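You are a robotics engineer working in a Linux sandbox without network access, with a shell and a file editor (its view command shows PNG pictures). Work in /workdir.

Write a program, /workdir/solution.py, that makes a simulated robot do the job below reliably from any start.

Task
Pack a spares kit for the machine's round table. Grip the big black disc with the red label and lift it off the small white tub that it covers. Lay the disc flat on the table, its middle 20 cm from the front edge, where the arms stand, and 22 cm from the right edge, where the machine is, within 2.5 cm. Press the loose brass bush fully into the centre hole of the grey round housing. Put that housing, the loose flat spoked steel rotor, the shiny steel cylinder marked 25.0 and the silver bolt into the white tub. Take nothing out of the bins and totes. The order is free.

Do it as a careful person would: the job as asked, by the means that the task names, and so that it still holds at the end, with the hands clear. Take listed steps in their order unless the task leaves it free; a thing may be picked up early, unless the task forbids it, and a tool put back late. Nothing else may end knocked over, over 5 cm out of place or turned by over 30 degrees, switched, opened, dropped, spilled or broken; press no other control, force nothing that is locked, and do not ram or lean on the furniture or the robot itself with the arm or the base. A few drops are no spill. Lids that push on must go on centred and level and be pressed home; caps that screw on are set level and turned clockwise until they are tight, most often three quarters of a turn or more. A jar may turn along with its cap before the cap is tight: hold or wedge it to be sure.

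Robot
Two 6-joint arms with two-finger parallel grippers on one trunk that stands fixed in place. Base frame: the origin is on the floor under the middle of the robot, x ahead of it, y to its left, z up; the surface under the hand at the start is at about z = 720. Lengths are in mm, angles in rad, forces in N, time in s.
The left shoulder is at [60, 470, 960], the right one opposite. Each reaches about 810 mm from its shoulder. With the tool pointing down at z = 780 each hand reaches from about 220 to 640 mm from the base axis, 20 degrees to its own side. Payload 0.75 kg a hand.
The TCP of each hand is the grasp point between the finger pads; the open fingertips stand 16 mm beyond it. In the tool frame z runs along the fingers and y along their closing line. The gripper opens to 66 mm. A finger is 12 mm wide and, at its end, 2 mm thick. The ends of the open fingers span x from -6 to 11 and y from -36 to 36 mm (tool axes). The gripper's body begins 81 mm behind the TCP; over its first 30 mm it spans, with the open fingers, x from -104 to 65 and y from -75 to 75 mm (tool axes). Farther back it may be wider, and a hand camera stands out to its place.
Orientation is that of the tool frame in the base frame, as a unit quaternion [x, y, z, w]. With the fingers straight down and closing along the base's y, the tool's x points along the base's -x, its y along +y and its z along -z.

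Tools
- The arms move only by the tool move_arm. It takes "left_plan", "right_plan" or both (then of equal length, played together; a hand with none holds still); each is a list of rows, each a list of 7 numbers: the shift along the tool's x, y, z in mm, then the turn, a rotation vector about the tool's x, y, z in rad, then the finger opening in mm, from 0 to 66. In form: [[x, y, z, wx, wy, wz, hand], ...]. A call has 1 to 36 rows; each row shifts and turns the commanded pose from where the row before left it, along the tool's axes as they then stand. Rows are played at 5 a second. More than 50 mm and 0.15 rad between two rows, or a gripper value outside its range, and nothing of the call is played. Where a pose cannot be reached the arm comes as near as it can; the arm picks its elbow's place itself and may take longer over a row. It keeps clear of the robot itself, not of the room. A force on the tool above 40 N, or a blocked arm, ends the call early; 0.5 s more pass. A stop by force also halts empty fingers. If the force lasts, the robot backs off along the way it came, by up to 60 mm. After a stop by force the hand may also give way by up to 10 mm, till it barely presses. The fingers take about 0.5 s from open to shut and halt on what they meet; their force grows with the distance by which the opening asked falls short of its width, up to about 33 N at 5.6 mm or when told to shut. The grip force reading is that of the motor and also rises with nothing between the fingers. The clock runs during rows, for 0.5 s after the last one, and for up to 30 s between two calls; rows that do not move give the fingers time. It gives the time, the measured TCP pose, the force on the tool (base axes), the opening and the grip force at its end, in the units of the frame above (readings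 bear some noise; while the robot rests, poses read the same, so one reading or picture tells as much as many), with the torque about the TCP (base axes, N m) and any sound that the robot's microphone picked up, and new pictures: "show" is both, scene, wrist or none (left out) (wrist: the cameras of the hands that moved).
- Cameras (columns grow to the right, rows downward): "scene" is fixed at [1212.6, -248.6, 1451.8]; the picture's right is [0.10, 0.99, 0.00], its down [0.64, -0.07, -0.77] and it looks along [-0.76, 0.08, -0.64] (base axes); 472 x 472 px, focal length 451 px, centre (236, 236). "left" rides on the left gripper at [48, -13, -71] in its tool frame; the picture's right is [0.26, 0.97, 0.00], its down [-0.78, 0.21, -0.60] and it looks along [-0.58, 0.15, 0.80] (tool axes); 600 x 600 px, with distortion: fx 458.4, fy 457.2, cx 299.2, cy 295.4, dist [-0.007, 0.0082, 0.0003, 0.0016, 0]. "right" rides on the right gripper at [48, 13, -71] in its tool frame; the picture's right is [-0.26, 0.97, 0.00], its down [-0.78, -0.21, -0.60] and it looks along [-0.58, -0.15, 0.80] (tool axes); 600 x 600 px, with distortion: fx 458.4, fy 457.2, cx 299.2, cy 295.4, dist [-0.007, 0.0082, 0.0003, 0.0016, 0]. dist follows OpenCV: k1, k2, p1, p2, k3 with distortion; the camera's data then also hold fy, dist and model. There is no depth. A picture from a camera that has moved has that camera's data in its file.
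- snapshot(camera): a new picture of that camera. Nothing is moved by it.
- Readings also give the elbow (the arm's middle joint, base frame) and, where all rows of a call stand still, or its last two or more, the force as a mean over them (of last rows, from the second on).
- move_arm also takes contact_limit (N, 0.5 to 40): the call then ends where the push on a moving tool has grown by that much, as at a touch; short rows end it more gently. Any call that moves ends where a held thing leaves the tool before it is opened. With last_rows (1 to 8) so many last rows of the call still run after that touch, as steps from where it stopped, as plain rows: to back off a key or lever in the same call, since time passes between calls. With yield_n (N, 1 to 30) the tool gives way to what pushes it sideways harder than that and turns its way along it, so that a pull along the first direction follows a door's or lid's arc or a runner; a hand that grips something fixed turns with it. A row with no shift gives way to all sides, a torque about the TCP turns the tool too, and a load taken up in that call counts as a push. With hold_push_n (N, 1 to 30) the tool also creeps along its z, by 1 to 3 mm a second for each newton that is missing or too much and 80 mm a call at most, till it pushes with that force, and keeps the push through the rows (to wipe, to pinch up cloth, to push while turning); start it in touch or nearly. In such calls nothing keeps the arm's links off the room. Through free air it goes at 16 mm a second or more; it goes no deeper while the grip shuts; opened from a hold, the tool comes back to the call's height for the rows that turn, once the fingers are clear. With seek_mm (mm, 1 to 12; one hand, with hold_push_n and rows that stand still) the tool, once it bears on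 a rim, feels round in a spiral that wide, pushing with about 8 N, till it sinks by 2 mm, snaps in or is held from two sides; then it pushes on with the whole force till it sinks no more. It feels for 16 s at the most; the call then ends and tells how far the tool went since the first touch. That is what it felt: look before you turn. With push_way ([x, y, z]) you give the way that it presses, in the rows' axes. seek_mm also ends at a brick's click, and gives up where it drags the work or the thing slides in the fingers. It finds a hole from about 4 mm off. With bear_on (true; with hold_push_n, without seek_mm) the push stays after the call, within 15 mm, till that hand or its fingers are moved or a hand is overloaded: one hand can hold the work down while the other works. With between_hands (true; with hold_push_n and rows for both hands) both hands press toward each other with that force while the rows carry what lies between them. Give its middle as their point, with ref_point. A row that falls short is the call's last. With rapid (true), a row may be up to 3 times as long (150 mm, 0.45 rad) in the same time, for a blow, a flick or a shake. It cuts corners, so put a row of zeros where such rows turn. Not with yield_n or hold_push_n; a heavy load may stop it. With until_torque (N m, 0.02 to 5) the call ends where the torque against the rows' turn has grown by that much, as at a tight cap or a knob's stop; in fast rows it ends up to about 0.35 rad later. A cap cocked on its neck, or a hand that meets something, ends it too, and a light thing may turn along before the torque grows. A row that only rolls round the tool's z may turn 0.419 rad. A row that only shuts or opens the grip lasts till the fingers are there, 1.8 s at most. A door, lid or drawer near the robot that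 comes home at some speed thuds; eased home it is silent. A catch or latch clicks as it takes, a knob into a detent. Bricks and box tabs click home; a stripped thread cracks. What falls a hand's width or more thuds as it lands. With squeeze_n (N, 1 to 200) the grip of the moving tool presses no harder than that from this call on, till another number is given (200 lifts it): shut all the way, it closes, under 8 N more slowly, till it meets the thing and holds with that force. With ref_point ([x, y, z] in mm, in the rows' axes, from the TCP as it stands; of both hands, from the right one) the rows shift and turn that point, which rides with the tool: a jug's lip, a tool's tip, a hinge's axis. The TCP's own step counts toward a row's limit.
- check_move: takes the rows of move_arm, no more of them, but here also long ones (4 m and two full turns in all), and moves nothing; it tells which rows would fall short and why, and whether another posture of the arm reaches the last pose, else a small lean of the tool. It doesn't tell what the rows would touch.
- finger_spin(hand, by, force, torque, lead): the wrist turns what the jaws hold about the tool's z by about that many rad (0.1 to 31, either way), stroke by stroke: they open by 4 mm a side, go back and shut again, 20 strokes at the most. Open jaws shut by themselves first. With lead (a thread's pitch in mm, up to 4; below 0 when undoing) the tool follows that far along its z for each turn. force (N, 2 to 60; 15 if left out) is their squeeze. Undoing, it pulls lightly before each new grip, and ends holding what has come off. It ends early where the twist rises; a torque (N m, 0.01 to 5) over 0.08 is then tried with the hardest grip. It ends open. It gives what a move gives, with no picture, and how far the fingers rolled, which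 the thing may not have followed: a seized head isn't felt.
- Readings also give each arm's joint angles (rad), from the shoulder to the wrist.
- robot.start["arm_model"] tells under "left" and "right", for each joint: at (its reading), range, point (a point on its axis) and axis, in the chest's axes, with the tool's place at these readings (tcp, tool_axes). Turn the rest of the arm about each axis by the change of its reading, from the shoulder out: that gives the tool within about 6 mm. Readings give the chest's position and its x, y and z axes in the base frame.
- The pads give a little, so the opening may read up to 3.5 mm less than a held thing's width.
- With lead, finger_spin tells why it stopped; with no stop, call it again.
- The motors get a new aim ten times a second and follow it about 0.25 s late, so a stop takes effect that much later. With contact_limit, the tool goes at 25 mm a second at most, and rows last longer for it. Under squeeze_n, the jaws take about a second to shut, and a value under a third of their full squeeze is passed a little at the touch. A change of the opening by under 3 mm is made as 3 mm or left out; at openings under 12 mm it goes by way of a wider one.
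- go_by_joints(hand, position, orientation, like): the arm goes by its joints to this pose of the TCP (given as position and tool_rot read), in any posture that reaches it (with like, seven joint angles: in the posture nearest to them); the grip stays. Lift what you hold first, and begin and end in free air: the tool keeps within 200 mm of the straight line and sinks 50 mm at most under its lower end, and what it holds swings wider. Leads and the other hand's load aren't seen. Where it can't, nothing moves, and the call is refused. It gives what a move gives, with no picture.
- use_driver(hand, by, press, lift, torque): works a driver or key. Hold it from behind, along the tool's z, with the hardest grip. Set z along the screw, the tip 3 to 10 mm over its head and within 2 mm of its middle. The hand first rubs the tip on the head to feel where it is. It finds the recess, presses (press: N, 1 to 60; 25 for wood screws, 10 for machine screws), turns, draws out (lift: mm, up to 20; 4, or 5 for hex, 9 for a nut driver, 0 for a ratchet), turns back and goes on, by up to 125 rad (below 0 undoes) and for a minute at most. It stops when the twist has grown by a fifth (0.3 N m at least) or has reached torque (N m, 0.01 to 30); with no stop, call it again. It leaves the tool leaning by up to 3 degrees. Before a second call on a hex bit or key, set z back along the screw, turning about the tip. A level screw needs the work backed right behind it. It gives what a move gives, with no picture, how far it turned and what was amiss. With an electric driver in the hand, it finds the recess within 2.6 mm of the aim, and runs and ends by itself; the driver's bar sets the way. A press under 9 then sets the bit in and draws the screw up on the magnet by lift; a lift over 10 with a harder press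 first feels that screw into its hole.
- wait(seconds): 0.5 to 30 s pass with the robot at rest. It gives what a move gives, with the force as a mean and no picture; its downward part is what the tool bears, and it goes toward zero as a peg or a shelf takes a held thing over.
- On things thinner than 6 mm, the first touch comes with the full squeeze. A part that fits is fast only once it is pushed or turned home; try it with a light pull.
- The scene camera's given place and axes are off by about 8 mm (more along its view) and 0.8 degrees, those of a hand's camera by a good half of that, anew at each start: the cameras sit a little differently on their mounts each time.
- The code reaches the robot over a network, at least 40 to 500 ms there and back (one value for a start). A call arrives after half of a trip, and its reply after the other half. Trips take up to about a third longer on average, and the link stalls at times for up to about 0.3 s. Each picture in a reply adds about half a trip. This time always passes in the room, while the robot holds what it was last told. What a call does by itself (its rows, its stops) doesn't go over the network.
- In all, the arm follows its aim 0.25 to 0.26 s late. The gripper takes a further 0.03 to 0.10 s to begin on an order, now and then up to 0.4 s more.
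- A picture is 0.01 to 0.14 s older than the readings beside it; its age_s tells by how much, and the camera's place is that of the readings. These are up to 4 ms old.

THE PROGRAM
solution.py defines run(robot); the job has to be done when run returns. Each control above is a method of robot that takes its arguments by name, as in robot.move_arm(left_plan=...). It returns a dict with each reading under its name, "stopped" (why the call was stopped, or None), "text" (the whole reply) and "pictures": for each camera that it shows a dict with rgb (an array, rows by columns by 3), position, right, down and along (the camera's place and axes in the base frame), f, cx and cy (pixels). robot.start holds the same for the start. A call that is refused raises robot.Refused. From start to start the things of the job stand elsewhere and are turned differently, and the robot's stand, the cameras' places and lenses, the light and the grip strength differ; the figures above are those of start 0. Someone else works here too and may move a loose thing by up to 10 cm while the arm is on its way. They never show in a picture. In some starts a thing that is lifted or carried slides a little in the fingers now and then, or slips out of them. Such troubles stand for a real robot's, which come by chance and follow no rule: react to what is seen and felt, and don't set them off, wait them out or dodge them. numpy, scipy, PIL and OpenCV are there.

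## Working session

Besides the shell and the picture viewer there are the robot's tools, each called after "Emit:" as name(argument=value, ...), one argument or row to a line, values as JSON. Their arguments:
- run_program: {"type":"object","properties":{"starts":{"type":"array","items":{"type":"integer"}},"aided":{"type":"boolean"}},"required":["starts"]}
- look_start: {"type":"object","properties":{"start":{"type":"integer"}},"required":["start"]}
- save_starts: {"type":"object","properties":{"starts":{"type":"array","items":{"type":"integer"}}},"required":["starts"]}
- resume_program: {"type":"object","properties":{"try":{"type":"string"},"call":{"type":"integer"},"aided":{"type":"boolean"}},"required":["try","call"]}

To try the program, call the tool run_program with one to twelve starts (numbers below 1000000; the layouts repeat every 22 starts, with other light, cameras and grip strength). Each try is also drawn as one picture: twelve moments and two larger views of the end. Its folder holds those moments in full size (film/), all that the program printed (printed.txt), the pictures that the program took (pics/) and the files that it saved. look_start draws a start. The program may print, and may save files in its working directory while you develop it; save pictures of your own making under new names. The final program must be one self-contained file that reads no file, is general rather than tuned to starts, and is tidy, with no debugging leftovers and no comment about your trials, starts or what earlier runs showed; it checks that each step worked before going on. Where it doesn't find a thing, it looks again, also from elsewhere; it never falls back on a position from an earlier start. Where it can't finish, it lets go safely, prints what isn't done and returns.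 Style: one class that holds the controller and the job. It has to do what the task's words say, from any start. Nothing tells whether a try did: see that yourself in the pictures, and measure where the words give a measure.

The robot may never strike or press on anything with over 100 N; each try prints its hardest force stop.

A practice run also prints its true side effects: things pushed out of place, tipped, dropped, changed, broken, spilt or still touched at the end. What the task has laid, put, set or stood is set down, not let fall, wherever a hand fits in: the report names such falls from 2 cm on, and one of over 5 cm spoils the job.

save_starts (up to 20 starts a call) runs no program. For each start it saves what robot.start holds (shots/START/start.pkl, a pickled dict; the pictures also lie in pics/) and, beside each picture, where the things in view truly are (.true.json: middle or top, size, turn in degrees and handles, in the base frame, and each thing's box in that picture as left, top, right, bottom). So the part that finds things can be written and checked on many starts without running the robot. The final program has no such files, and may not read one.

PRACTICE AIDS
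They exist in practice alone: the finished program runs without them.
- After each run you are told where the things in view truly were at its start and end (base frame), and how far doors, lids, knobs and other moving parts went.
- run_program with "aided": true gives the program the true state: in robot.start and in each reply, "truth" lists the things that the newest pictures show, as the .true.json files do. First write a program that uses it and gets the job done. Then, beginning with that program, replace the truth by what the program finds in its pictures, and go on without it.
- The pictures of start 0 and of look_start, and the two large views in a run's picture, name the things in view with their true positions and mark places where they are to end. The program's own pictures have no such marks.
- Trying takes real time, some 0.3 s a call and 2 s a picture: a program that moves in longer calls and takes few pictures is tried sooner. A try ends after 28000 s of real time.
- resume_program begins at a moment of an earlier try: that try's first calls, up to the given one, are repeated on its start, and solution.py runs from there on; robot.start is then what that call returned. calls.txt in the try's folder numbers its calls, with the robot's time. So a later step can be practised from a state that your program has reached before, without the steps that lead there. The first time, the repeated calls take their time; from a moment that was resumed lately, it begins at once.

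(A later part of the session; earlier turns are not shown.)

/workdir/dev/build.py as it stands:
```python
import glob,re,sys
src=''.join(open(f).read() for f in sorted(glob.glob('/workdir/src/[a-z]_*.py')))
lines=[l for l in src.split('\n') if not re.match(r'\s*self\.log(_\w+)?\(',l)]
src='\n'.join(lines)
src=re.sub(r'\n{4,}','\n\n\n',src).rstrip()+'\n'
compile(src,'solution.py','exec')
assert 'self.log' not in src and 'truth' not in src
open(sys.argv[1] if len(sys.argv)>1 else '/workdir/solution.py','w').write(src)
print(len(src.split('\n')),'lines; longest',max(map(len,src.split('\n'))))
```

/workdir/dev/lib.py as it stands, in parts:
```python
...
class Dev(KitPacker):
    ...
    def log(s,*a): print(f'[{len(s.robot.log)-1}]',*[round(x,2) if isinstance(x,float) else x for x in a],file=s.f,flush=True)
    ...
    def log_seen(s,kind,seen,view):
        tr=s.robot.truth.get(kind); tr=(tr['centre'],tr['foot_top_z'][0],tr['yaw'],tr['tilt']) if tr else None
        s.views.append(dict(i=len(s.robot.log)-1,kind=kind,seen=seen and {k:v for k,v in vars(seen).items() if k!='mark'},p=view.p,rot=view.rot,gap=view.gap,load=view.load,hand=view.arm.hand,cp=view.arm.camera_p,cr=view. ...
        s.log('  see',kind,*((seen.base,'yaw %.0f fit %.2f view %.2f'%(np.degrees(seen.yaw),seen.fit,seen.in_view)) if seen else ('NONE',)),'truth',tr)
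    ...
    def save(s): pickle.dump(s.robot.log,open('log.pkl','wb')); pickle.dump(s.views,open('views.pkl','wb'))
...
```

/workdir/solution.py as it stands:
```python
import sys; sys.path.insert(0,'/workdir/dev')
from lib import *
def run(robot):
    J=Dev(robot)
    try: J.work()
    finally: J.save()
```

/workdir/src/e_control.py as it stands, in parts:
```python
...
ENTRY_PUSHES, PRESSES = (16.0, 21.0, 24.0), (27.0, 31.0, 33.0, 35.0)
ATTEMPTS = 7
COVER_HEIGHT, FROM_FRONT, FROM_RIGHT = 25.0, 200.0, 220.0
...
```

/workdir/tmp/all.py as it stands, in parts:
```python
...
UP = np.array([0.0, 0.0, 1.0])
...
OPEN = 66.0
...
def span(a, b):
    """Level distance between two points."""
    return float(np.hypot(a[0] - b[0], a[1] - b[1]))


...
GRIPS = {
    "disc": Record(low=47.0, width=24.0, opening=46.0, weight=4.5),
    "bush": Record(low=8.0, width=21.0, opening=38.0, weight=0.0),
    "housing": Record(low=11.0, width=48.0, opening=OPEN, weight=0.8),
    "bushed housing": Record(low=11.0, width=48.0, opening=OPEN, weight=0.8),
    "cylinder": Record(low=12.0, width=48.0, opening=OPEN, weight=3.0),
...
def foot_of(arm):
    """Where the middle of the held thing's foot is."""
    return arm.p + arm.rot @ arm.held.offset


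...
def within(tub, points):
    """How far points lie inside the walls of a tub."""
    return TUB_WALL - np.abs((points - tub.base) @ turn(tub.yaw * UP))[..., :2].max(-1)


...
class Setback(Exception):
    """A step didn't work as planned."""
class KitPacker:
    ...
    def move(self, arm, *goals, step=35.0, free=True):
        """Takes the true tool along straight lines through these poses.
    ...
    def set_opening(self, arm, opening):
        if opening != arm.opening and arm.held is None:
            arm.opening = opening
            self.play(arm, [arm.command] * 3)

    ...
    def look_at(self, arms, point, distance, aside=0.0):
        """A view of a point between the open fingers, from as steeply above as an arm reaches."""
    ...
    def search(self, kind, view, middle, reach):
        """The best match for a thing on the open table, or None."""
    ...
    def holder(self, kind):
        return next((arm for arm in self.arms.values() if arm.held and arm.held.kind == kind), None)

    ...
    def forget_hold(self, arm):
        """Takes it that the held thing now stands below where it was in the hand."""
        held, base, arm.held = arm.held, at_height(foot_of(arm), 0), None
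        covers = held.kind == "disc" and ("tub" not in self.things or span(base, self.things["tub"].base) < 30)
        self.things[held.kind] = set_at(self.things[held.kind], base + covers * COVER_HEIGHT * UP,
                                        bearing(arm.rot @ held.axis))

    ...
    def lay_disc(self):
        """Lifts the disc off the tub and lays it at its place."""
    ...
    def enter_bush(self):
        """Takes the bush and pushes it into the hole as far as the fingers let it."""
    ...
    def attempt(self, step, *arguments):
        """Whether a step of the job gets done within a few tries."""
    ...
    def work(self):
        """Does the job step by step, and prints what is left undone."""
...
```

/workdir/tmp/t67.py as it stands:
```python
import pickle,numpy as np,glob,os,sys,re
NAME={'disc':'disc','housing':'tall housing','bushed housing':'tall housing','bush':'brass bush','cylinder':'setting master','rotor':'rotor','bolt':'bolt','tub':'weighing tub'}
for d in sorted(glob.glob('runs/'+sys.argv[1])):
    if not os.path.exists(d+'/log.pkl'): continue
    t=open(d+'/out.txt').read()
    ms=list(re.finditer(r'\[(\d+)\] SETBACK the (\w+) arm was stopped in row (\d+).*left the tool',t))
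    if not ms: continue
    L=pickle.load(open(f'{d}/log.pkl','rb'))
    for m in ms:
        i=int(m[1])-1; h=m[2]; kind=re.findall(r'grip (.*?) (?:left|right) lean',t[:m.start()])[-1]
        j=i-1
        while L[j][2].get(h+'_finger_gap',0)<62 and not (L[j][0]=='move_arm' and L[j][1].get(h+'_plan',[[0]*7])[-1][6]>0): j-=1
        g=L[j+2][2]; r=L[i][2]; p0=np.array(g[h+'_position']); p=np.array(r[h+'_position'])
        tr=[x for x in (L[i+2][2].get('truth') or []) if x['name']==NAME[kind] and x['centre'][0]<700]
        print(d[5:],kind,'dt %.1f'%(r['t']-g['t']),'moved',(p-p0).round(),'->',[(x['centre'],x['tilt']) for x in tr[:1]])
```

```bash
cd /workdir && python3 tmp/t67.py '0[2-4]*' 2>&1 | cut -c1-150 | awk '{print}' | grep -v "rotor\|cylinder" ; python3 tmp/t67.py '0[2-4]*' | wc -l; ls -d runs/0[2-4]* | wc -l
```

```text
027_start6 bushed housing dt 5.5 moved [ 65. -54.  33.] -> [([381.0, -56.0, 735.0], 0)]
028_start6 bushed housing dt 4.8 moved [-23. -91.  19.] -> [([352.0, 25.0, 735.0], 0)]
030_start19 bolt dt 5.3 moved [-2. 30. 53.] -> [([368.0, -78.0, 728.0], 60)]
030_start21 bushed housing dt 2.5 moved [ 0.  1. 14.] -> [([338.0, -10.0, 735.0], 0)]
032_start21 bolt dt 2.4 moved [ 0.  0. 14.] -> [([559.0, -240.0, 729.0], 0)]
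034_start220 bolt dt 1.9 moved [ 1.  0. 12.] -> [([366.0, -329.0, 729.0], 0)]
034_start220 bolt dt 1.5 moved [3. 1. 9.] -> [([367.0, -333.0, 729.0], 0)]
034_start220 bolt dt 1.4 moved [2. 1. 7.] -> [([368.0, -334.0, 729.0], 0)]
034_start220 bolt dt 1.8 moved [ 0. -1. 10.] -> [([368.0, -336.0, 729.0], 0)]
037_start231 bolt dt 2.4 moved [-0.  1. 15.] -> [([353.0, -170.0, 727.0], 60)]
037_start238 disc dt 12.5 moved [ -12. -199.   -0.] -> [([428.0, -274.0, 748.0], 0)]
038_start249 bush dt 5.3 moved [-31. -81.  20.] -> [([364.0, 72.0, 726.0], 0)]
039_start254 bolt dt 4.5 moved [ 2.  2. 71.] -> [([453.0, -95.0, 727.0], 60)]
039_start261 bolt dt 3.9 moved [-1.  7. 26.] -> [([339.0, -112.0, 729.0], 0)]
041_start254 bolt dt 4.5 moved [ 2.  2. 71.] -> [([453.0, -95.0, 727.0], 60)]
40
106
```

```bash
cd /workdir && sed -i 's/^ATTEMPTS = 7/ATTEMPTS = 9/' src/e_control.py && python3 dev/build.py && wc -l solution.py && grep -n "log\|truth\|open(\|pickle" solution.py | head; awk 'length>120' solution.py | wc -l; python3 -m pyflakes solution.py 2>&1 | head -3; python3 -c "import ast;ast.parse(open('solution.py').read())"; cp solution.py tmp/good_043.py
```

```text
1836 lines; longest 120
1835 solution.py
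297:    shift = grid[np.clip(np.log((outside + 0.05) / (inside + 0.05)), -0.7, 0.7).mean(1).argmax()]
1166:            return cv2.morphologyEx((mask & bare).astype(np.uint8), cv2.MORPH_OPEN, np.ones((5, 5))) > 0
0
python3.13: No module named pyflakes
```

Emit:
run_program(
  starts=[300,301,302,303,304,305,306,307,308,309,310],
)

```text
start 300: the program ran to its end; ended at 524 s after 201 calls; force stops 0; side effects: weigh tub was pushed out of place; disc doesn't lie flat; picture: runs/043_start300/film.png
truly, at the start (base frame, mm): disc middle [494.0, 0.0, 773.0], turned -90.0 degrees; stores table top [320.0, -50.0, 720.0], turned -90.0 degrees; tall housing middle [272.0, 138.0, 735.0], turned -44.0 degrees; rotor middle [354.0, 278.0, 726.0], turned 41.0 degrees; weighing tub middle [494.0, 0.0, 750.0], turned -90.0 degrees; setting master middle [483.0, 218.0, 732.0], turned -142.0 degrees; bolt middle [273.0, 0.0, 729.0], turned 126.0 degrees; parts scale middle [434.0, 480.0, 729.0], turned -90.0 degrees; brass bush middle [384.0, 160.0, 726.0], turned -90.0 degrees; machine cleaner bottle trigger middle [800.0, 439.0, 900.0], turned to -0.0 degrees (shut 0.0, open 20.0); brass bush middle [745.0, 245.0, 743.0], turned -90.0 degrees; finished housing middle [745.0, 245.0, 737.0], turned -90.0 degrees; machine cleaner bottle middle [800.0, 408.0, 832.0], turned -90.0 degrees; tote middle [785.0, 175.0, 815.0], turned -90.0 degrees; brass bush middle [745.0, 175.0, 743.0], turned -40.0 degrees; finished housing middle [745.0, 175.0, 737.0], turned -40.0 degrees
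truly, at the end (base frame, mm): disc middle [418.0, -91.0, 782.0], turned -70.0 degrees; tall housing middle [271.0, 137.0, 735.0], turned -44.0 degrees; rotor middle [354.0, 278.0, 726.0], turned 41.0 degrees; weighing tub middle [424.0, -33.0, 750.0], turned -91.0 degrees; setting master middle [483.0, 218.0, 732.0], turned -142.0 degrees; parts scale middle [434.0, 480.0, 729.0], turned -90.0 degrees; brass bush middle [271.0, 137.0, 743.0], turned -89.0 degrees; batch card middle [220.0, 740.0, 720.0], turned -90.0 degrees
truly, parts that move: machine cleaner bottle trigger turns from 0 (shut) to 20 (open) degrees: -0 at the start, -0 to -0 on the way, -0 at the end; parts scale tare button slides from 0 (shut) to 2 (open) mm: -0 at the start, -0 to -0 on the way, -0 at the end
Setback: the right arm was stopped in row 12 (right hand): the held thing left the tool; the commanded pose is now the measured one
Setback: the disc is nowhere to be seen
Setback: no hand gets at the disc
Setback: the disc is nowhere to be seen
Setback: no hand gets at the disc
Setback: the disc is nowhere to be seen
Setback: no hand gets at the disc
Setback: the disc is nowhere to be seen
Setback: no hand gets at the disc
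Setback: the disc is nowhere to be seen
Not done: laying the disc, packing the bolt, packing the cylinder, packing the bushed housing, packing the rotor

start 301: the program ran to its end; ended at 757 s after 327 calls; force stops 0; side effects: none; picture: runs/043_start301/film.png
truly, at the start (base frame, mm): disc middle [521.0, -50.0, 773.0], turned -90.0 degrees; stores table top [370.0, -100.0, 720.0], turned -90.0 degrees; tall housing middle [294.0, 66.0, 735.0], turned -10.0 degrees; rotor middle [390.0, 250.0, 726.0], turned -50.0 degrees; weighing tub middle [521.0, -50.0, 750.0], turned -90.0 degrees; setting master middle [543.0, 226.0, 732.0], turned -140.0 degrees; bolt middle [362.0, -172.0, 729.0], turned -120.0 degrees; brass bush middle [411.0, 110.0, 726.0], turned -90.0 degrees; parts scale tare button middle [375.0, 375.0, 739.0], slid to -0.0 (shut 0.0, open 2.0); parts scale middle [461.0, 430.0, 729.0], turned -90.0 degrees
truly, at the end (base frame, mm): disc middle [373.0, -332.0, 748.0], turned -165.0 degrees; stores table top [370.0, -100.0, 720.0], turned -90.0 degrees; tall housing middle [546.0, -57.0, 739.0], turned -77.0 degrees; rotor middle [503.0, -52.0, 755.0], turned -150.0 degrees; weighing tub middle [523.0, -53.0, 750.0], turned -95.0 degrees; setting master middle [500.0, -47.0, 736.0], turned 118.0 degrees; bolt middle [535.0, -18.0, 733.0], turned 172.0 degrees; parts scale middle [461.0, 430.0, 729.0], turned -90.0 degrees; batch card middle [270.0, 690.0, 720.0], turned -90.0 degrees
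truly, parts that move: parts scale tare button slides from 0 (shut) to 2 (open) mm: -0 at the start, -0 to -0 on the way, -0 at the end
Setback: the bush doesn't enter the hole
Setback: the left arm was stopped in row 13 (left hand): the held thing left the tool; the commanded pose is now the measured one
Setback: the right arm was stopped in row 6 (right hand): the held thing left the tool; the commanded pose is now the measured one
Setback: the disc lies off its place
The kit is packed.

start 302: the program ran to its end; ended at 526 s after 234 calls; force stops 0; side effects: none; picture: runs/043_start302/film.png
truly, at the start (base frame, mm): disc middle [478.0, -50.0, 773.0], turned -90.0 degrees; stores table top [520.0, -100.0, 720.0], turned -90.0 degrees; tall housing middle [348.0, 28.0, 735.0], turned 3.0 degrees; rotor middle [400.0, 282.0, 726.0], turned -13.0 degrees; weighing tub middle [478.0, -50.0, 750.0], turned -90.0 degrees; setting master middle [537.0, 151.0, 732.0], turned -132.0 degrees; bolt middle [336.0, -190.0, 729.0], turned -88.0 degrees; brass bush middle [368.0, 110.0, 726.0], turned -90.0 degrees; parts scale tare button middle [332.0, 375.0, 739.0], slid to -0.0 (shut 0.0, open 2.0)
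truly, at the end (base frame, mm): disc middle [519.0, -329.0, 748.0], turned -118.0 degrees; stores table top [520.0, -100.0, 720.0], turned -90.0 degrees; tall housing middle [496.0, -56.0, 739.0], turned -52.0 degrees; rotor middle [456.0, -50.0, 755.0], turned -130.0 degrees; weighing tub middle [473.0, -53.0, 750.0], turned -94.0 degrees; setting master middle [452.0, -41.0, 736.0], turned 174.0 degrees; bolt middle [487.0, -14.0, 733.0], turned 172.0 degrees; parts scale tare button middle [332.0, 375.0, 739.0], slid to -0.0 (shut 0.0, open 2.0); parts scale middle [418.0, 430.0, 729.0], turned -90.0 degrees
truly, parts that move: parts scale tare button slides from 0 (shut) to 2 (open) mm: -0 at the start, -0 to -0 on the way, -0 at the end
The kit is packed.

start 303: the program ran to its end; ended at 585 s after 227 calls; force stops 0; side effects: none; picture: runs/043_start303/film.png
truly, at the start (base frame, mm): disc middle [521.0, 0.0, 773.0], turned -90.0 degrees; stores table top [320.0, -50.0, 720.0], turned -90.0 degrees; tall housing middle [260.0, 100.0, 735.0], turned 147.0 degrees; rotor middle [402.0, 344.0, 726.0], turned 144.0 degrees; weighing tub middle [521.0, 0.0, 750.0], turned -90.0 degrees; setting master middle [489.0, 295.0, 732.0], turned -71.0 degrees; bolt middle [269.0, 3.0, 729.0], turned -136.0 degrees; brass bush middle [411.0, 160.0, 726.0], turned -90.0 degrees; parts scale tare button middle [375.0, 425.0, 739.0], slid to -0.0 (shut 0.0, open 2.0); parts scale middle [461.0, 480.0, 729.0], turned -90.0 degrees
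truly, at the end (base frame, mm): disc middle [320.0, -278.0, 748.0], turned -54.0 degrees; stores table top [320.0, -50.0, 720.0], turned -90.0 degrees; tall housing middle [516.0, 23.0, 739.0], turned 113.0 degrees; rotor middle [521.0, -18.0, 758.0], turned -145.0 degrees; weighing tub middle [519.0, -1.0, 750.0], turned -87.0 degrees; setting master middle [525.0, -23.0, 736.0], turned -84.0 degrees; parts scale tare button middle [375.0, 425.0, 739.0], slid to -0.0 (shut 0.0, open 2.0); parts scale middle [461.0, 480.0, 729.0], turned -90.0 degrees
truly, parts that move: parts scale tare button slides from 0 (shut) to 2 (open) mm: -0 at the start, -0 to -0 on the way, -0 at the end
The kit is packed.

start 304: the program ran to its end; ended at 477 s after 194 calls; force stops 0; side effects: none; picture: runs/043_start304/film.png
truly, at the start (base frame, mm): disc middle [440.0, -74.0, 773.0], turned -90.0 degrees; tall housing middle [271.0, 45.0, 735.0], turned 178.0 degrees; rotor middle [277.0, 163.0, 726.0], turned -58.0 degrees; weighing tub middle [440.0, -74.0, 750.0], turned -90.0 degrees; setting master middle [606.0, 95.0, 732.0], turned 27.0 degrees; bolt middle [243.0, -250.0, 729.0], turned -151.0 degrees; brass bush middle [330.0, 86.0, 726.0], turned -90.0 degrees; parts scale tare button middle [294.0, 351.0, 739.0], slid to -0.0 (shut 0.0, open 2.0); parts scale middle [380.0, 406.0, 729.0], turned -90.0 degrees
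truly, at the end (base frame, mm): disc middle [417.0, -282.0, 748.0], turned -107.0 degrees; stores table top [420.0, -50.0, 720.0], turned -90.0 degrees; tall housing middle [428.0, -52.0, 739.0], turned -102.0 degrees; rotor middle [430.0, -97.0, 758.0], turned -58.0 degrees; weighing tub middle [429.0, -76.0, 750.0], turned -92.0 degrees; setting master middle [431.0, -100.0, 736.0], turned 70.0 degrees; parts scale tare button middle [294.0, 351.0, 739.0], slid to -0.0 (shut 0.0, open 2.0); parts scale middle [380.0, 406.0, 729.0], turned -90.0 degrees
truly, parts that move: parts scale tare button slides from 0 (shut) to 2 (open) mm: -0 at the start, -0 to -0 on the way, -0 at the end
The kit is packed.

start 305: the program ran to its end; ended at 1536 s after 548 calls; force stops 0; side effects: none; picture: runs/043_start305/film.png
truly, at the start (base frame, mm): disc middle [536.0, 0.0, 773.0], turned -90.0 degrees; stores table top [420.0, -50.0, 720.0], turned -90.0 degrees; tall housing middle [307.0, 126.0, 735.0], turned -161.0 degrees; rotor middle [466.0, 322.0, 726.0], turned -1.0 degrees; weighing tub middle [536.0, 0.0, 750.0], turned -90.0 degrees; setting master middle [478.0, 194.0, 732.0], turned 92.0 degrees; bolt middle [403.0, -136.0, 729.0], turned 58.0 degrees; brass bush middle [426.0, 160.0, 726.0], turned -90.0 degrees; parts scale tare button middle [390.0, 425.0, 739.0], slid to -0.0 (shut 0.0, open 2.0)
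truly, at the end (base frame, mm): disc middle [419.0, -281.0, 748.0], turned -129.0 degrees; stores table top [420.0, -50.0, 720.0], turned -90.0 degrees; tall housing middle [305.0, 133.0, 735.0], turned -163.0 degrees; rotor middle [539.0, -8.0, 755.0], turned 25.0 degrees; weighing tub middle [535.0, 1.0, 750.0], turned -94.0 degrees; setting master middle [541.0, 0.0, 736.0], turned 141.0 degrees; bolt middle [536.0, -39.0, 753.0], turned 70.0 degrees; parts scale tare button middle [390.0, 425.0, 739.0], slid to -0.0 (shut 0.0, open 2.0); parts scale middle [476.0, 480.0, 729.0], turned -90.0 degrees; brass bush middle [305.0, 133.0, 743.0], turned -97.0 degrees
truly, parts that move: parts scale tare button slides from 0 (shut) to 2 (open) mm: -0 at the start, -0 to -0 on the way, -0 at the end
Setback: the right arm was stopped in row 18 (right hand): the held thing left the tool; the commanded pose is now the measured one
Setback: the bolt is nowhere to be seen
Setback: no hand gets at the bolt
Setback: the bolt is nowhere to be seen
Setback: no hand gets at the bolt
Setback: the bolt is nowhere to be seen
Setback: no hand gets at the bolt
Setback: the bolt is nowhere to be seen
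Setback: no hand gets at the bolt
Setback: the bolt is nowhere to be seen
Setback: the left arm can't reach that far
Setback: the left arm can't reach that far
Setback: the left arm can't reach that far
Setback: the left arm can't reach that far
Setback: the left arm can't reach that far
Setback: the left arm can't reach that far
Setback: the left arm can't reach that far
Setback: the left arm can't reach that far
Setback: the left arm can't reach that far
Setback: no hand gets at the bolt
Setback: the bolt is nowhere to be seen
Setback: no hand gets at the bolt
Setback: the bolt is nowhere to be seen
Setback: no hand gets at the bolt
Setback: the bolt is nowhere to be seen
Setback: no hand gets at the bolt
Setback: the bolt is nowhere to be seen
Setback: no hand gets at the bolt
Setback: the bolt is nowhere to be seen
Setback: the left arm can't reach that far
Setback: the left arm can't reach that far
Setback: the left arm can't reach that far
Setback: the left arm can't reach that far
Setback: the left arm can't reach that far
Setback: the left arm can't reach that far
Setback: the left arm can't reach that far
Setback: the left arm can't reach that far
Setback: the disc lies off its place
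Not done: packing the bolt, packing the bushed housing

start 306: the program ran to its end; ended at 506 s after 202 calls; force stops 0; side effects: none; picture: runs/043_start306/film.png
truly, at the start (base frame, mm): disc middle [440.0, -15.0, 773.0], turned -90.0 degrees; stores table top [420.0, -100.0, 720.0], turned -90.0 degrees; tall housing middle [257.0, 21.0, 735.0], turned 23.0 degrees; rotor middle [277.0, 267.0, 726.0], turned -173.0 degrees; weighing tub middle [440.0, -15.0, 750.0], turned -90.0 degrees; setting master middle [530.0, 232.0, 732.0], turned -153.0 degrees; bolt middle [245.0, -164.0, 729.0], turned -26.0 degrees; brass bush middle [330.0, 145.0, 726.0], turned -90.0 degrees; parts scale tare button middle [294.0, 410.0, 739.0], slid to -0.0 (shut 0.0, open 2.0)
truly, at the end (base frame, mm): disc middle [425.0, -335.0, 748.0], turned -149.0 degrees; tall housing middle [434.0, 9.0, 739.0], turned -51.0 degrees; rotor middle [441.0, -35.0, 757.0], turned -159.0 degrees; weighing tub middle [438.0, -15.0, 750.0], turned -88.0 degrees; setting master middle [437.0, -39.0, 736.0], turned -95.0 degrees; parts scale tare button middle [294.0, 410.0, 739.0], slid to -0.0 (shut 0.0, open 2.0); parts scale middle [380.0, 465.0, 729.0], turned -90.0 degrees
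truly, parts that move: parts scale tare button slides from 0 (shut) to 2 (open) mm: -0 at the start, -0 to -0 on the way, -0 at the end
The kit is packed.

start 307: the program ran to its end; ended at 601 s after 240 calls; force stops 0; side effects: none; picture: runs/043_start307/film.png
truly, at the start (base frame, mm): disc middle [617.0, -100.0, 773.0], turned -90.0 degrees; stores table top [420.0, -150.0, 720.0], turned -90.0 degrees; tall housing middle [437.0, 17.0, 735.0], turned 41.0 degrees; rotor middle [594.0, 234.0, 726.0], turned 148.0 degrees; weighing tub middle [617.0, -100.0, 750.0], turned -90.0 degrees; setting master middle [594.0, 46.0, 732.0], turned -75.0 degrees; bolt middle [557.0, -239.0, 729.0], turned 43.0 degrees; brass bush middle [507.0, 60.0, 726.0], turned -90.0 degrees; parts scale tare button middle [471.0, 325.0, 739.0], slid to -0.0 (shut 0.0, open 2.0)
truly, at the end (base frame, mm): disc middle [414.0, -382.0, 748.0], turned -133.0 degrees; stores table top [420.0, -150.0, 720.0], turned -90.0 degrees; rotor middle [590.0, -94.0, 755.0], turned 53.0 degrees; weighing tub middle [612.0, -96.0, 750.0], turned -91.0 degrees; setting master middle [589.0, -91.0, 736.0], turned -115.0 degrees; parts scale tare button middle [471.0, 325.0, 739.0], slid to -0.0 (shut 0.0, open 2.0); parts scale middle [557.0, 380.0, 729.0], turned -90.0 degrees
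truly, parts that move: parts scale tare button slides from 0 (shut) to 2 (open) mm: -0 at the start, -0 to -0 on the way, -0 at the end
Setback: the disc lies off its place
The kit is packed.

start 308: the program ran to its end; ended at 527 s after 205 calls; force stops 0; side effects: none; picture: runs/043_start308/film.png
truly, at the start (base frame, mm): disc middle [540.0, -162.0, 773.0], turned -90.0 degrees; tall housing middle [369.0, -25.0, 735.0], turned -38.0 degrees; rotor middle [528.0, 176.0, 726.0], turned -57.0 degrees; weighing tub middle [540.0, -162.0, 750.0], turned -90.0 degrees; setting master middle [475.0, 62.0, 732.0], turned -155.0 degrees; bolt middle [365.0, -327.0, 729.0], turned 2.0 degrees; brass bush middle [430.0, -2.0, 726.0], turned -90.0 degrees; parts scale tare button middle [394.0, 263.0, 739.0], slid to -0.0 (shut 0.0, open 2.0); parts scale middle [480.0, 318.0, 729.0], turned -90.0 degrees
truly, at the end (base frame, mm): disc middle [522.0, -382.0, 748.0], turned -112.0 degrees; stores table top [520.0, -150.0, 720.0], turned -90.0 degrees; tall housing middle [565.0, -169.0, 739.0], turned -103.0 degrees; rotor middle [522.0, -161.0, 755.0], turned -122.0 degrees; weighing tub middle [542.0, -163.0, 750.0], turned -91.0 degrees; setting master middle [518.0, -159.0, 736.0], turned 179.0 degrees; bolt middle [557.0, -125.0, 733.0], turned 0.0 degrees; parts scale tare button middle [394.0, 263.0, 739.0], slid to -0.0 (shut 0.0, open 2.0); parts scale middle [480.0, 318.0, 729.0], turned -90.0 degrees; brass bush middle [565.0, -169.0, 747.0], turned -142.0 degrees
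truly, parts that move: parts scale tare button slides from 0 (shut) to 2 (open) mm: -0 at the start, -0 to -0 on the way, -0 at the end
The kit is packed.

start 309: the program ran to its end; ended at 531 s after 227 calls; force stops 0; side effects: none; picture: runs/043_start309/film.png
truly, at the start (base frame, mm): disc middle [592.0, -100.0, 773.0], turned -90.0 degrees; stores table top [520.0, -150.0, 720.0], turned -90.0 degrees; tall housing middle [377.0, -123.0, 735.0], turned -161.0 degrees; rotor middle [657.0, 174.0, 726.0], turned -120.0 degrees; weighing tub middle [592.0, -100.0, 750.0], turned -90.0 degrees; setting master middle [536.0, 125.0, 732.0], turned 164.0 degrees; bolt middle [451.0, -191.0, 729.0], turned 65.0 degrees; brass bush middle [482.0, 60.0, 726.0], turned -90.0 degrees; parts scale tare button middle [446.0, 325.0, 739.0], slid to -0.0 (shut 0.0, open 2.0)
truly, at the end (base frame, mm): disc middle [521.0, -378.0, 748.0], turned -154.0 degrees; stores table top [520.0, -150.0, 720.0], turned -90.0 degrees; tall housing middle [617.0, -104.0, 739.0], turned 150.0 degrees; rotor middle [575.0, -97.0, 758.0], turned 167.0 degrees; weighing tub middle [593.0, -101.0, 750.0], turned -92.0 degrees; setting master middle [571.0, -96.0, 736.0], turned 88.0 degrees; bolt middle [611.0, -67.0, 733.0], turned -4.0 degrees; parts scale tare button middle [446.0, 325.0, 739.0], slid to -0.0 (shut 0.0, open 2.0); parts scale middle [532.0, 380.0, 729.0], turned -90.0 degrees
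truly, parts that move: parts scale tare button slides from 0 (shut) to 2 (open) mm: -0 at the start, -0 to -0 on the way, -0 at the end
The kit is packed.

start 310: the program ran to its end; ended at 572 s after 233 calls; force stops 0; side effects: none; picture: runs/043_start310/film.png
truly, at the start (base frame, mm): disc middle [522.0, 0.0, 773.0], turned -90.0 degrees; stores table top [320.0, -50.0, 720.0], turned -90.0 degrees; tall housing middle [324.0, 77.0, 735.0], turned -18.0 degrees; rotor middle [323.0, 299.0, 726.0], turned 15.0 degrees; weighing tub middle [522.0, 0.0, 750.0], turned -90.0 degrees; setting master middle [495.0, 266.0, 732.0], turned 134.0 degrees; bolt middle [402.0, 32.0, 729.0], turned -117.0 degrees; brass bush middle [412.0, 160.0, 726.0], turned -90.0 degrees; parts scale tare button middle [376.0, 425.0, 739.0], slid to -0.0 (shut 0.0, open 2.0); bin middle [750.0, -90.0, 800.0], turned -90.0 degrees; parts scale middle [462.0, 480.0, 729.0], turned -90.0 degrees
truly, at the end (base frame, mm): disc middle [321.0, -286.0, 748.0], turned -55.0 degrees; stores table top [320.0, -50.0, 720.0], turned -90.0 degrees; tall housing middle [545.0, -7.0, 739.0], turned -92.0 degrees; rotor middle [505.0, -2.0, 755.0], turned -81.0 degrees; weighing tub middle [523.0, -3.0, 750.0], turned -92.0 degrees; bolt middle [535.0, 34.0, 733.0], turned 179.0 degrees; parts scale tare button middle [376.0, 425.0, 739.0], slid to -0.0 (shut 0.0, open 2.0); parts scale middle [462.0, 480.0, 729.0], turned -90.0 degrees
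truly, parts that move: parts scale tare button slides from 0 (shut) to 2 (open) mm: -0 at the start, -0 to -0 on the way, -0 at the end
The kit is packed.
```

View /workdir/runs/043_start300/film.png

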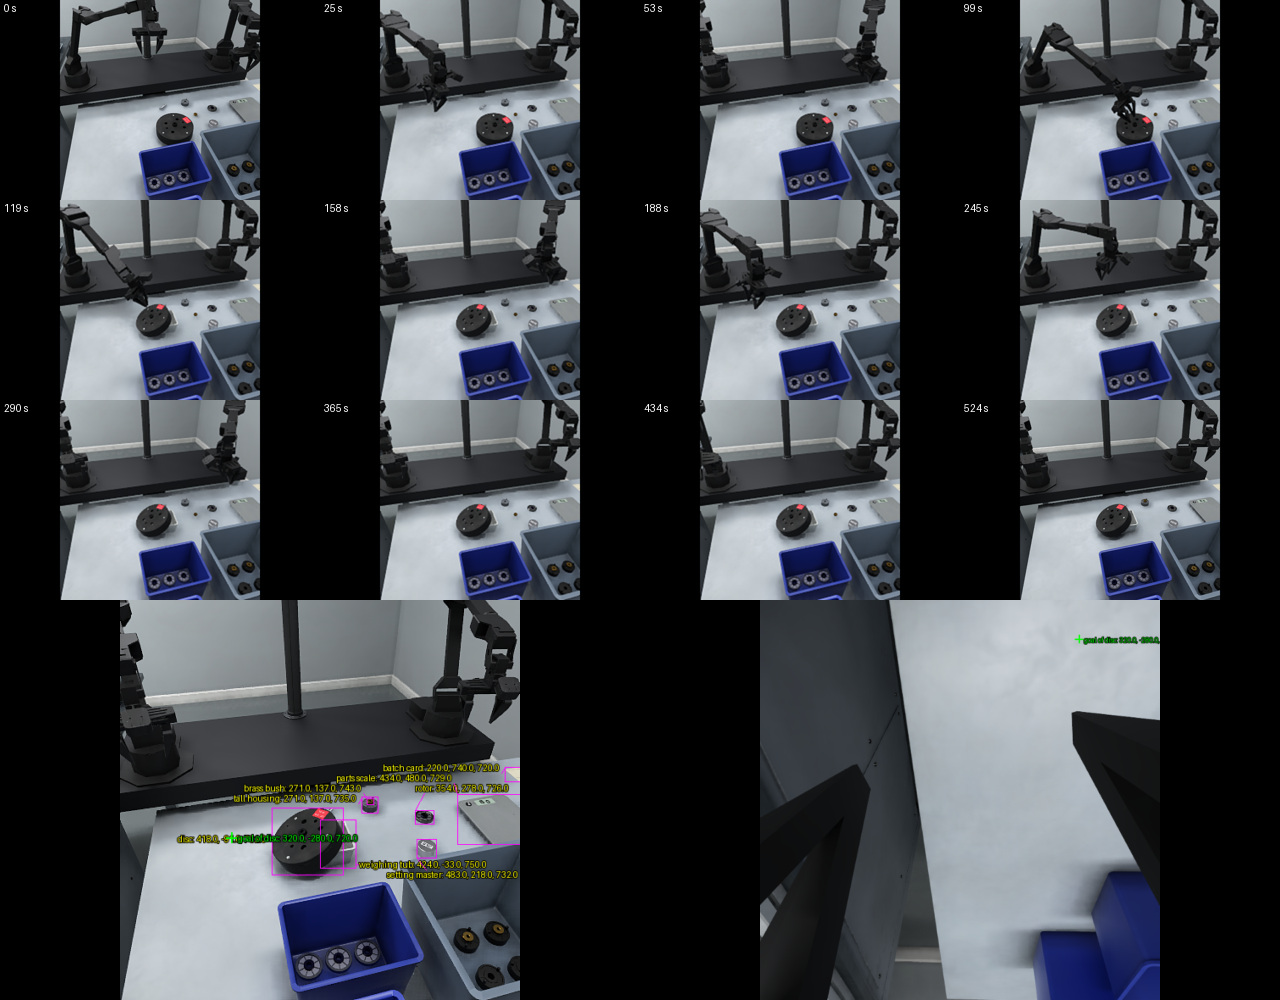

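View /workdir/runs/043_start305/film.png

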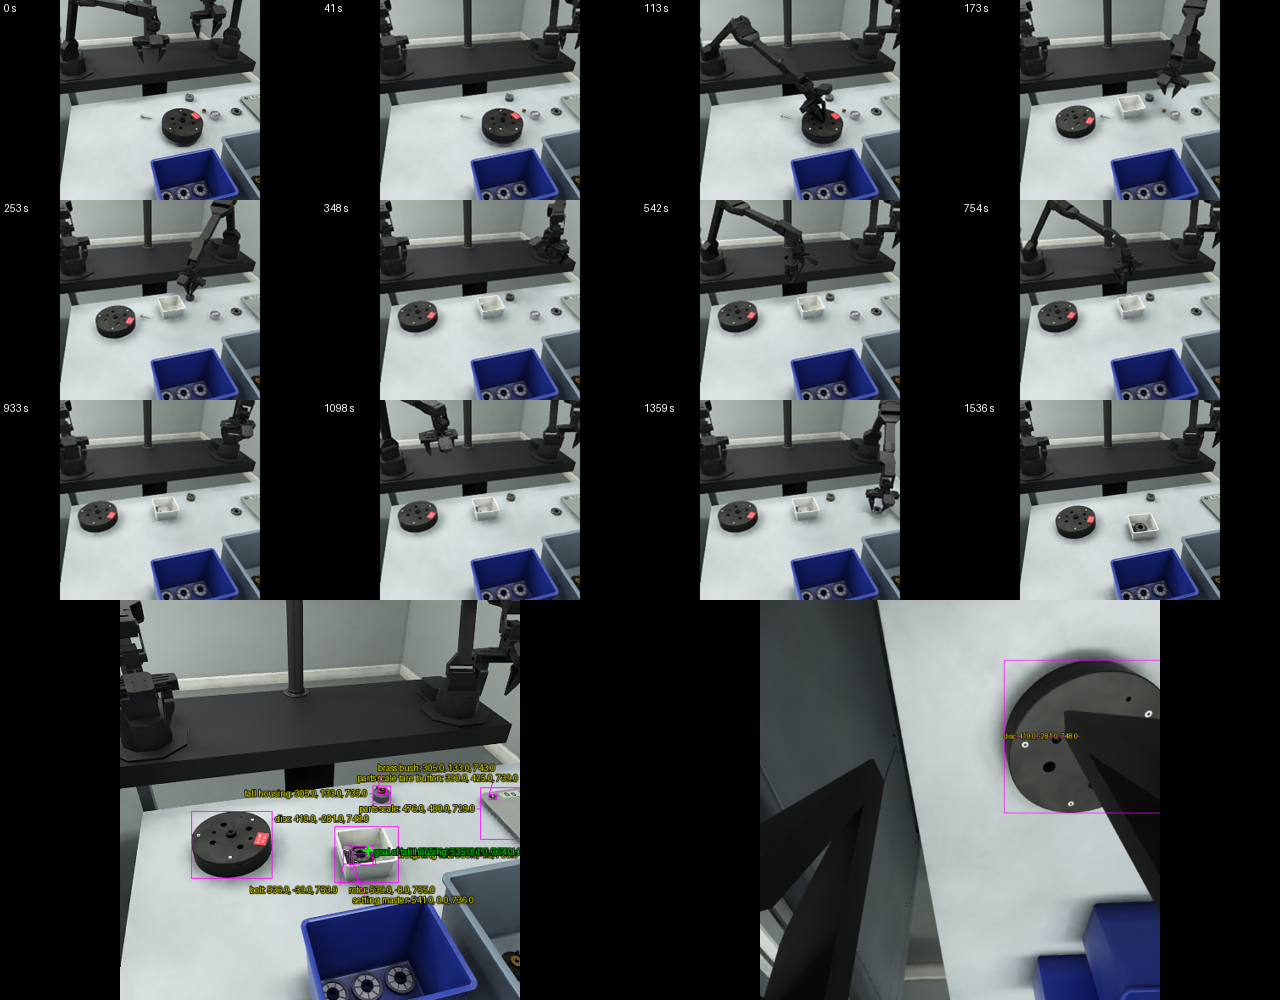

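```bash
cd /workdir && ls runs/043_start300 runs/043_start300/film; sed -n 22,50p runs/043_start300/calls.txt | tr '\n' ';'; ls runs/043_start300/pics | grep png | tr '\n' ' '; echo;  ls runs/043_start305/pics | grep png | tr '\n' ' '
```

```text
runs/043_start300:
calls.txt
film
film.png
pics
printed.txt
solution.py

runs/043_start300/film:
00_0s.png
01_25s.png
02_53s.png
03_99s.png
04_119s.png
05_158s.png
06_188s.png
07_245s.png
08_290s.png
09_365s.png
10_434s.png
11_524s.png
22 58.9 s snapshot;23 84.5 s move_arm;24 87.5 s move_arm;25 93.4 s move_arm;26 93.7 s snapshot;27 96.6 s move_arm;28 98.6 s move_arm;29 101.2 s move_arm;30 102.8 s move_arm;31 104.0 s move_arm;32 109.0 s move_arm;33 111.2 s move_arm;34 115.0 s move_arm;35 116.0 s go_by_joints;36 117.0 s move_arm;37 118.6 s move_arm;38 120.6 s move_arm;39 122.4 s move_arm;40 126.7 s move_arm;41 127.0 s snapshot;42 130.8 s move_arm;43 131.1 s snapshot;44 136.6 s move_arm;45 137.1 s snapshot;46 142.2 s move_arm;47 147.0 s move_arm;48 147.3 s snapshot;49 151.2 s move_arm;50 151.5 s snapshot;000_left.png 000_right.png 000_scene.png 007_right.png 009_right.png 012_right.png 014_right.png 017_right.png 021_left.png 024_left.png 027_left.png 030_left.png 036_right.png 056_right.png 058_right.png 061_right.png 065_left.png 067_left.png 070_left.png 072_left.png 076_right.png 078_right.png 081_right.png 083_right.png 088_right.png 090_right.png 093_right.png 096_left.png 099_left.png 101_left.png 104_left.png 107_right.png 109_right.png 112_right.png 114_right.png 119_right.png 121_right.png 123_right.png 127_left.png 129_left.png 132_left.png 134_left.png 137_right.png 140_right.png 142_right.png 144_right.png 149_right.png 151_right.png 153_right.png 157_left.png 159_left.png 161_left.png 163_left.png 167_right.png 169_right.png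 171_right.png 173_right.png 178_right.png 180_right.png 182_right.png 186_left.png 188_left.png 190_left.png 192_left.png 196_right.png 198_right.png 200_right.png 202_right.png 208_left.png 210_left.png 217_left.png 220_left.png 224_left.png 227_left.png 238_left.png 
000_left.png 000_right.png 000_scene.png 007_right.png 009_right.png 012_right.png 015_right.png 018_right.png 023_left.png 025_left.png 029_left.png 032_left.png 038_right.png 062_right.png 064_right.png 070_left.png 072_left.png 082_left.png 084_left.png 089_left.png 091_left.png 096_left.png 099_left.png 101_left.png 116_left.png 121_right.png 137_right.png 140_right.png 142_right.png 144_right.png 148_left.png 150_left.png 153_left.png 155_left.png 158_right.png 161_right.png 163_right.png 165_right.png 170_right.png 172_right.png 174_right.png 178_left.png 180_left.png 182_left.png 184_left.png 188_right.png 190_right.png 192_right.png 194_right.png 199_right.png 201_right.png 203_right.png 207_left.png 209_left.png 211_left.png 213_left.png 217_right.png 219_right.png 221_right.png 223_right.png 228_right.png 230_right.png 232_right.png 235_left.png 237_left.png 240_left.png 242_left.png 245_right.png 247_right.png 249_right.png 252_right.png 256_right.png 258_right.png 260_right.png 264_left.png 266_left.png 268_left.png 270_left.png 273_right.png 275_right.png 278_right.png 280_right.png 284_left.png 286_left.png 303_right.png 306_right.png 314_right.png 323_right.png 326_left.png 328_left.png 362_left.png 365_right.png 367_right.png 370_left.png 372_left.png 374_left.png 377_left.png 380_right.png 382_right.png 384_right.png 386_right.png 390_right.png 392_right.png 394_right.png 398_left.png 400_left.png 402_left.png 404_left.png 407_right.png 409_right.png 411_right.png 413_right.png 418_right.png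 420_right.png 422_right.png 425_left.png 427_left.png 429_left.png 431_left.png 434_right.png 437_right.png 439_right.png 441_right.png 445_right.png 447_right.png 449_right.png 452_left.png 454_left.png 456_left.png 459_left.png 462_right.png 464_right.png 466_right.png 468_right.png 472_right.png 474_right.png 476_right.png 479_left.png 482_left.png 484_left.png 486_left.png 489_right.png 491_right.png 493_right.png 495_right.png 499_left.png 501_left.png 529_left.png 531_left.png 548_right.png 550_right.png 559_right.png 568_right.png 571_right.png 582_right.png 584_right.png 588_right.png 604_right.png 606_right.png 
```

```bash
cd /workdir && cat >> dev/lib.py <<'EOF'
class Dropper(Dev):
    """Dev only: opens the fingers in mid carry. drops: list of (kind, test(J, foot, gone)), each used once."""
    drops=(); halt=None
    def play(s,arm,commands):
        if arm.held and arm.held.lifted and s.drops and s.drops[0][0]==arm.held.kind and len(commands)>3:
            kind,test=s.drops[0]; p0,r0=arm.command
            for k,(p,rot) in enumerate(commands):
                foot=foot_of(arm)+p-p0+(rot-r0)@arm.held.offset
                if test(s,foot,np.linalg.norm(foot-s.things[kind].base)):
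                    s.drops=s.drops[1:]; s.log('DROP',kind,foot)
                    super().play(arm,commands[:k+1]+[commands[k]]*2)
                    arm.opening=min(GRIPS[kind].width+14,OPEN); super().play(arm,[arm.command]*3)
                    super().play(arm,[(arm.command[0]+12*UP,arm.command[1])])
                    arm.opening=0.0; super().play(arm,[arm.command]*4)
                    raise Setback('the held thing left the tool')
        super().play(arm,commands)
def start_no():
    import os,re
    m=re.search(r'start(\d+)',os.getcwd()); return int(m[1]) if m else os.getcwd()
EOF
cat > solution.py <<'EOF'
import sys; sys.path.insert(0,'/workdir/dev')
from lib import *
def run(robot):
    print(start_no(), list(robot.start))
EOF
```

```text
(no output)
```

Emit:
run_program(
  starts=[0],
  aided=true,
)

```text
start 0: the program ran to its end; ended at 0 s after 0 calls; force stops 0; side effects: none; picture: runs/044_start0/film.png
truly, at the start (base frame, mm): disc middle [540.0, -162.0, 773.0], turned -90.0 degrees; tall housing middle [369.0, -25.0, 735.0], turned -38.0 degrees; rotor middle [528.0, 176.0, 726.0], turned -58.0 degrees; weighing tub middle [540.0, -162.0, 750.0], turned -90.0 degrees; setting master middle [475.0, 62.0, 732.0], turned -155.0 degrees; bolt middle [365.0, -327.0, 729.0], turned 2.0 degrees; brass bush middle [430.0, -2.0, 726.0], turned -90.0 degrees; parts scale tare button middle [394.0, 263.0, 739.0], slid to -0.0 (shut 0.0, open 2.0); parts scale middle [480.0, 318.0, 729.0], turned -90.0 degrees
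truly, at the end (base frame, mm): disc middle [540.0, -162.0, 773.0], turned -90.0 degrees; tall housing middle [369.0, -25.0, 735.0], turned -38.0 degrees; rotor middle [528.0, 176.0, 726.0], turned -58.0 degrees; weighing tub middle [540.0, -162.0, 750.0], turned -90.0 degrees; setting master middle [475.0, 62.0, 732.0], turned -155.0 degrees; bolt middle [365.0, -327.0, 729.0], turned 2.0 degrees; brass bush middle [430.0, -2.0, 726.0], turned -90.0 degrees; parts scale tare button middle [394.0, 263.0, 739.0], slid to -0.0 (shut 0.0, open 2.0); parts scale middle [480.0, 318.0, 729.0], turned -90.0 degrees
truly, parts that move: parts scale tare button slides from 0 (shut) to 2 (open) mm: -0 at the start, -0 to -0 on the way, -0 at the end
0 ['stopped', 'text', 't', 'left_position', 'left_tool_rot', 'left_contact_force', 'left_wrist_torque', 'left_finger_gap', 'left_gripper_force', 'left_joint angles', 'left_elbow', 'right_position', 'right_tool_rot', 'right_contact_force', 'right_wrist_torque', 'right_finger_gap', 'right_gripper_force', 'right_joint angles', 'right_elbow', 'chest position', 'chest axes', 'truth', 'pictures', 'arm_model']
```

```bash
cd /workdir && cat > solution.py <<'EOF'
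import sys; sys.path.insert(0,'/workdir/dev')
import lib
from lib import *
def run(robot):
    n=start_no(); J=Dropper(robot)
    try:
        if n in (300,301,302,303):
            off={300:55,301:35,302:85,303:120}[n]
            J.drops=[('disc',lambda J,foot,gone: span(foot,J.things['tub'].base)>off)]
            J.attempt(J.survey)
            try: J.lay_disc()
            except Setback as e: print(e)
            arm=J.arms['right']; J.forget_hold(arm); J.set_opening(arm,OPEN); J.move(arm,(arm.p+50*UP,arm.rot),free=False)
            for d,a in ((300,0),(330,0.7),(330,-0.7)):
                v=J.look_at([arm],J.things['disc'].base+46*UP,d,a)
                if v: J.log('guess',J.things['disc'].base); J.log_seen('disc',None,v)
        elif n==305:
            lib.ATTEMPTS=2
            J.drops=[('bolt',lambda J,foot,gone: J.uncovered and within(J.things['tub'],foot)>20)]
            J.work()
        else:
            far={304:22,306:70,307:50,308:40}[n]
            J.drops=[('bush',lambda J,foot,gone: gone>far)]
            J.attempt(J.survey)
            try: J.enter_bush()
            except Setback as e: print(e)
            arm=J.holder('bush'); J.forget_hold(arm); J.set_opening(arm,OPEN); J.move(arm,(arm.p+50*UP,arm.rot),free=False)
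            v=J.look_at([arm],J.things['bush'].base,250); J.log_seen('bush',None,v)
    finally: J.save()
EOF
```

```text
(no output)
```

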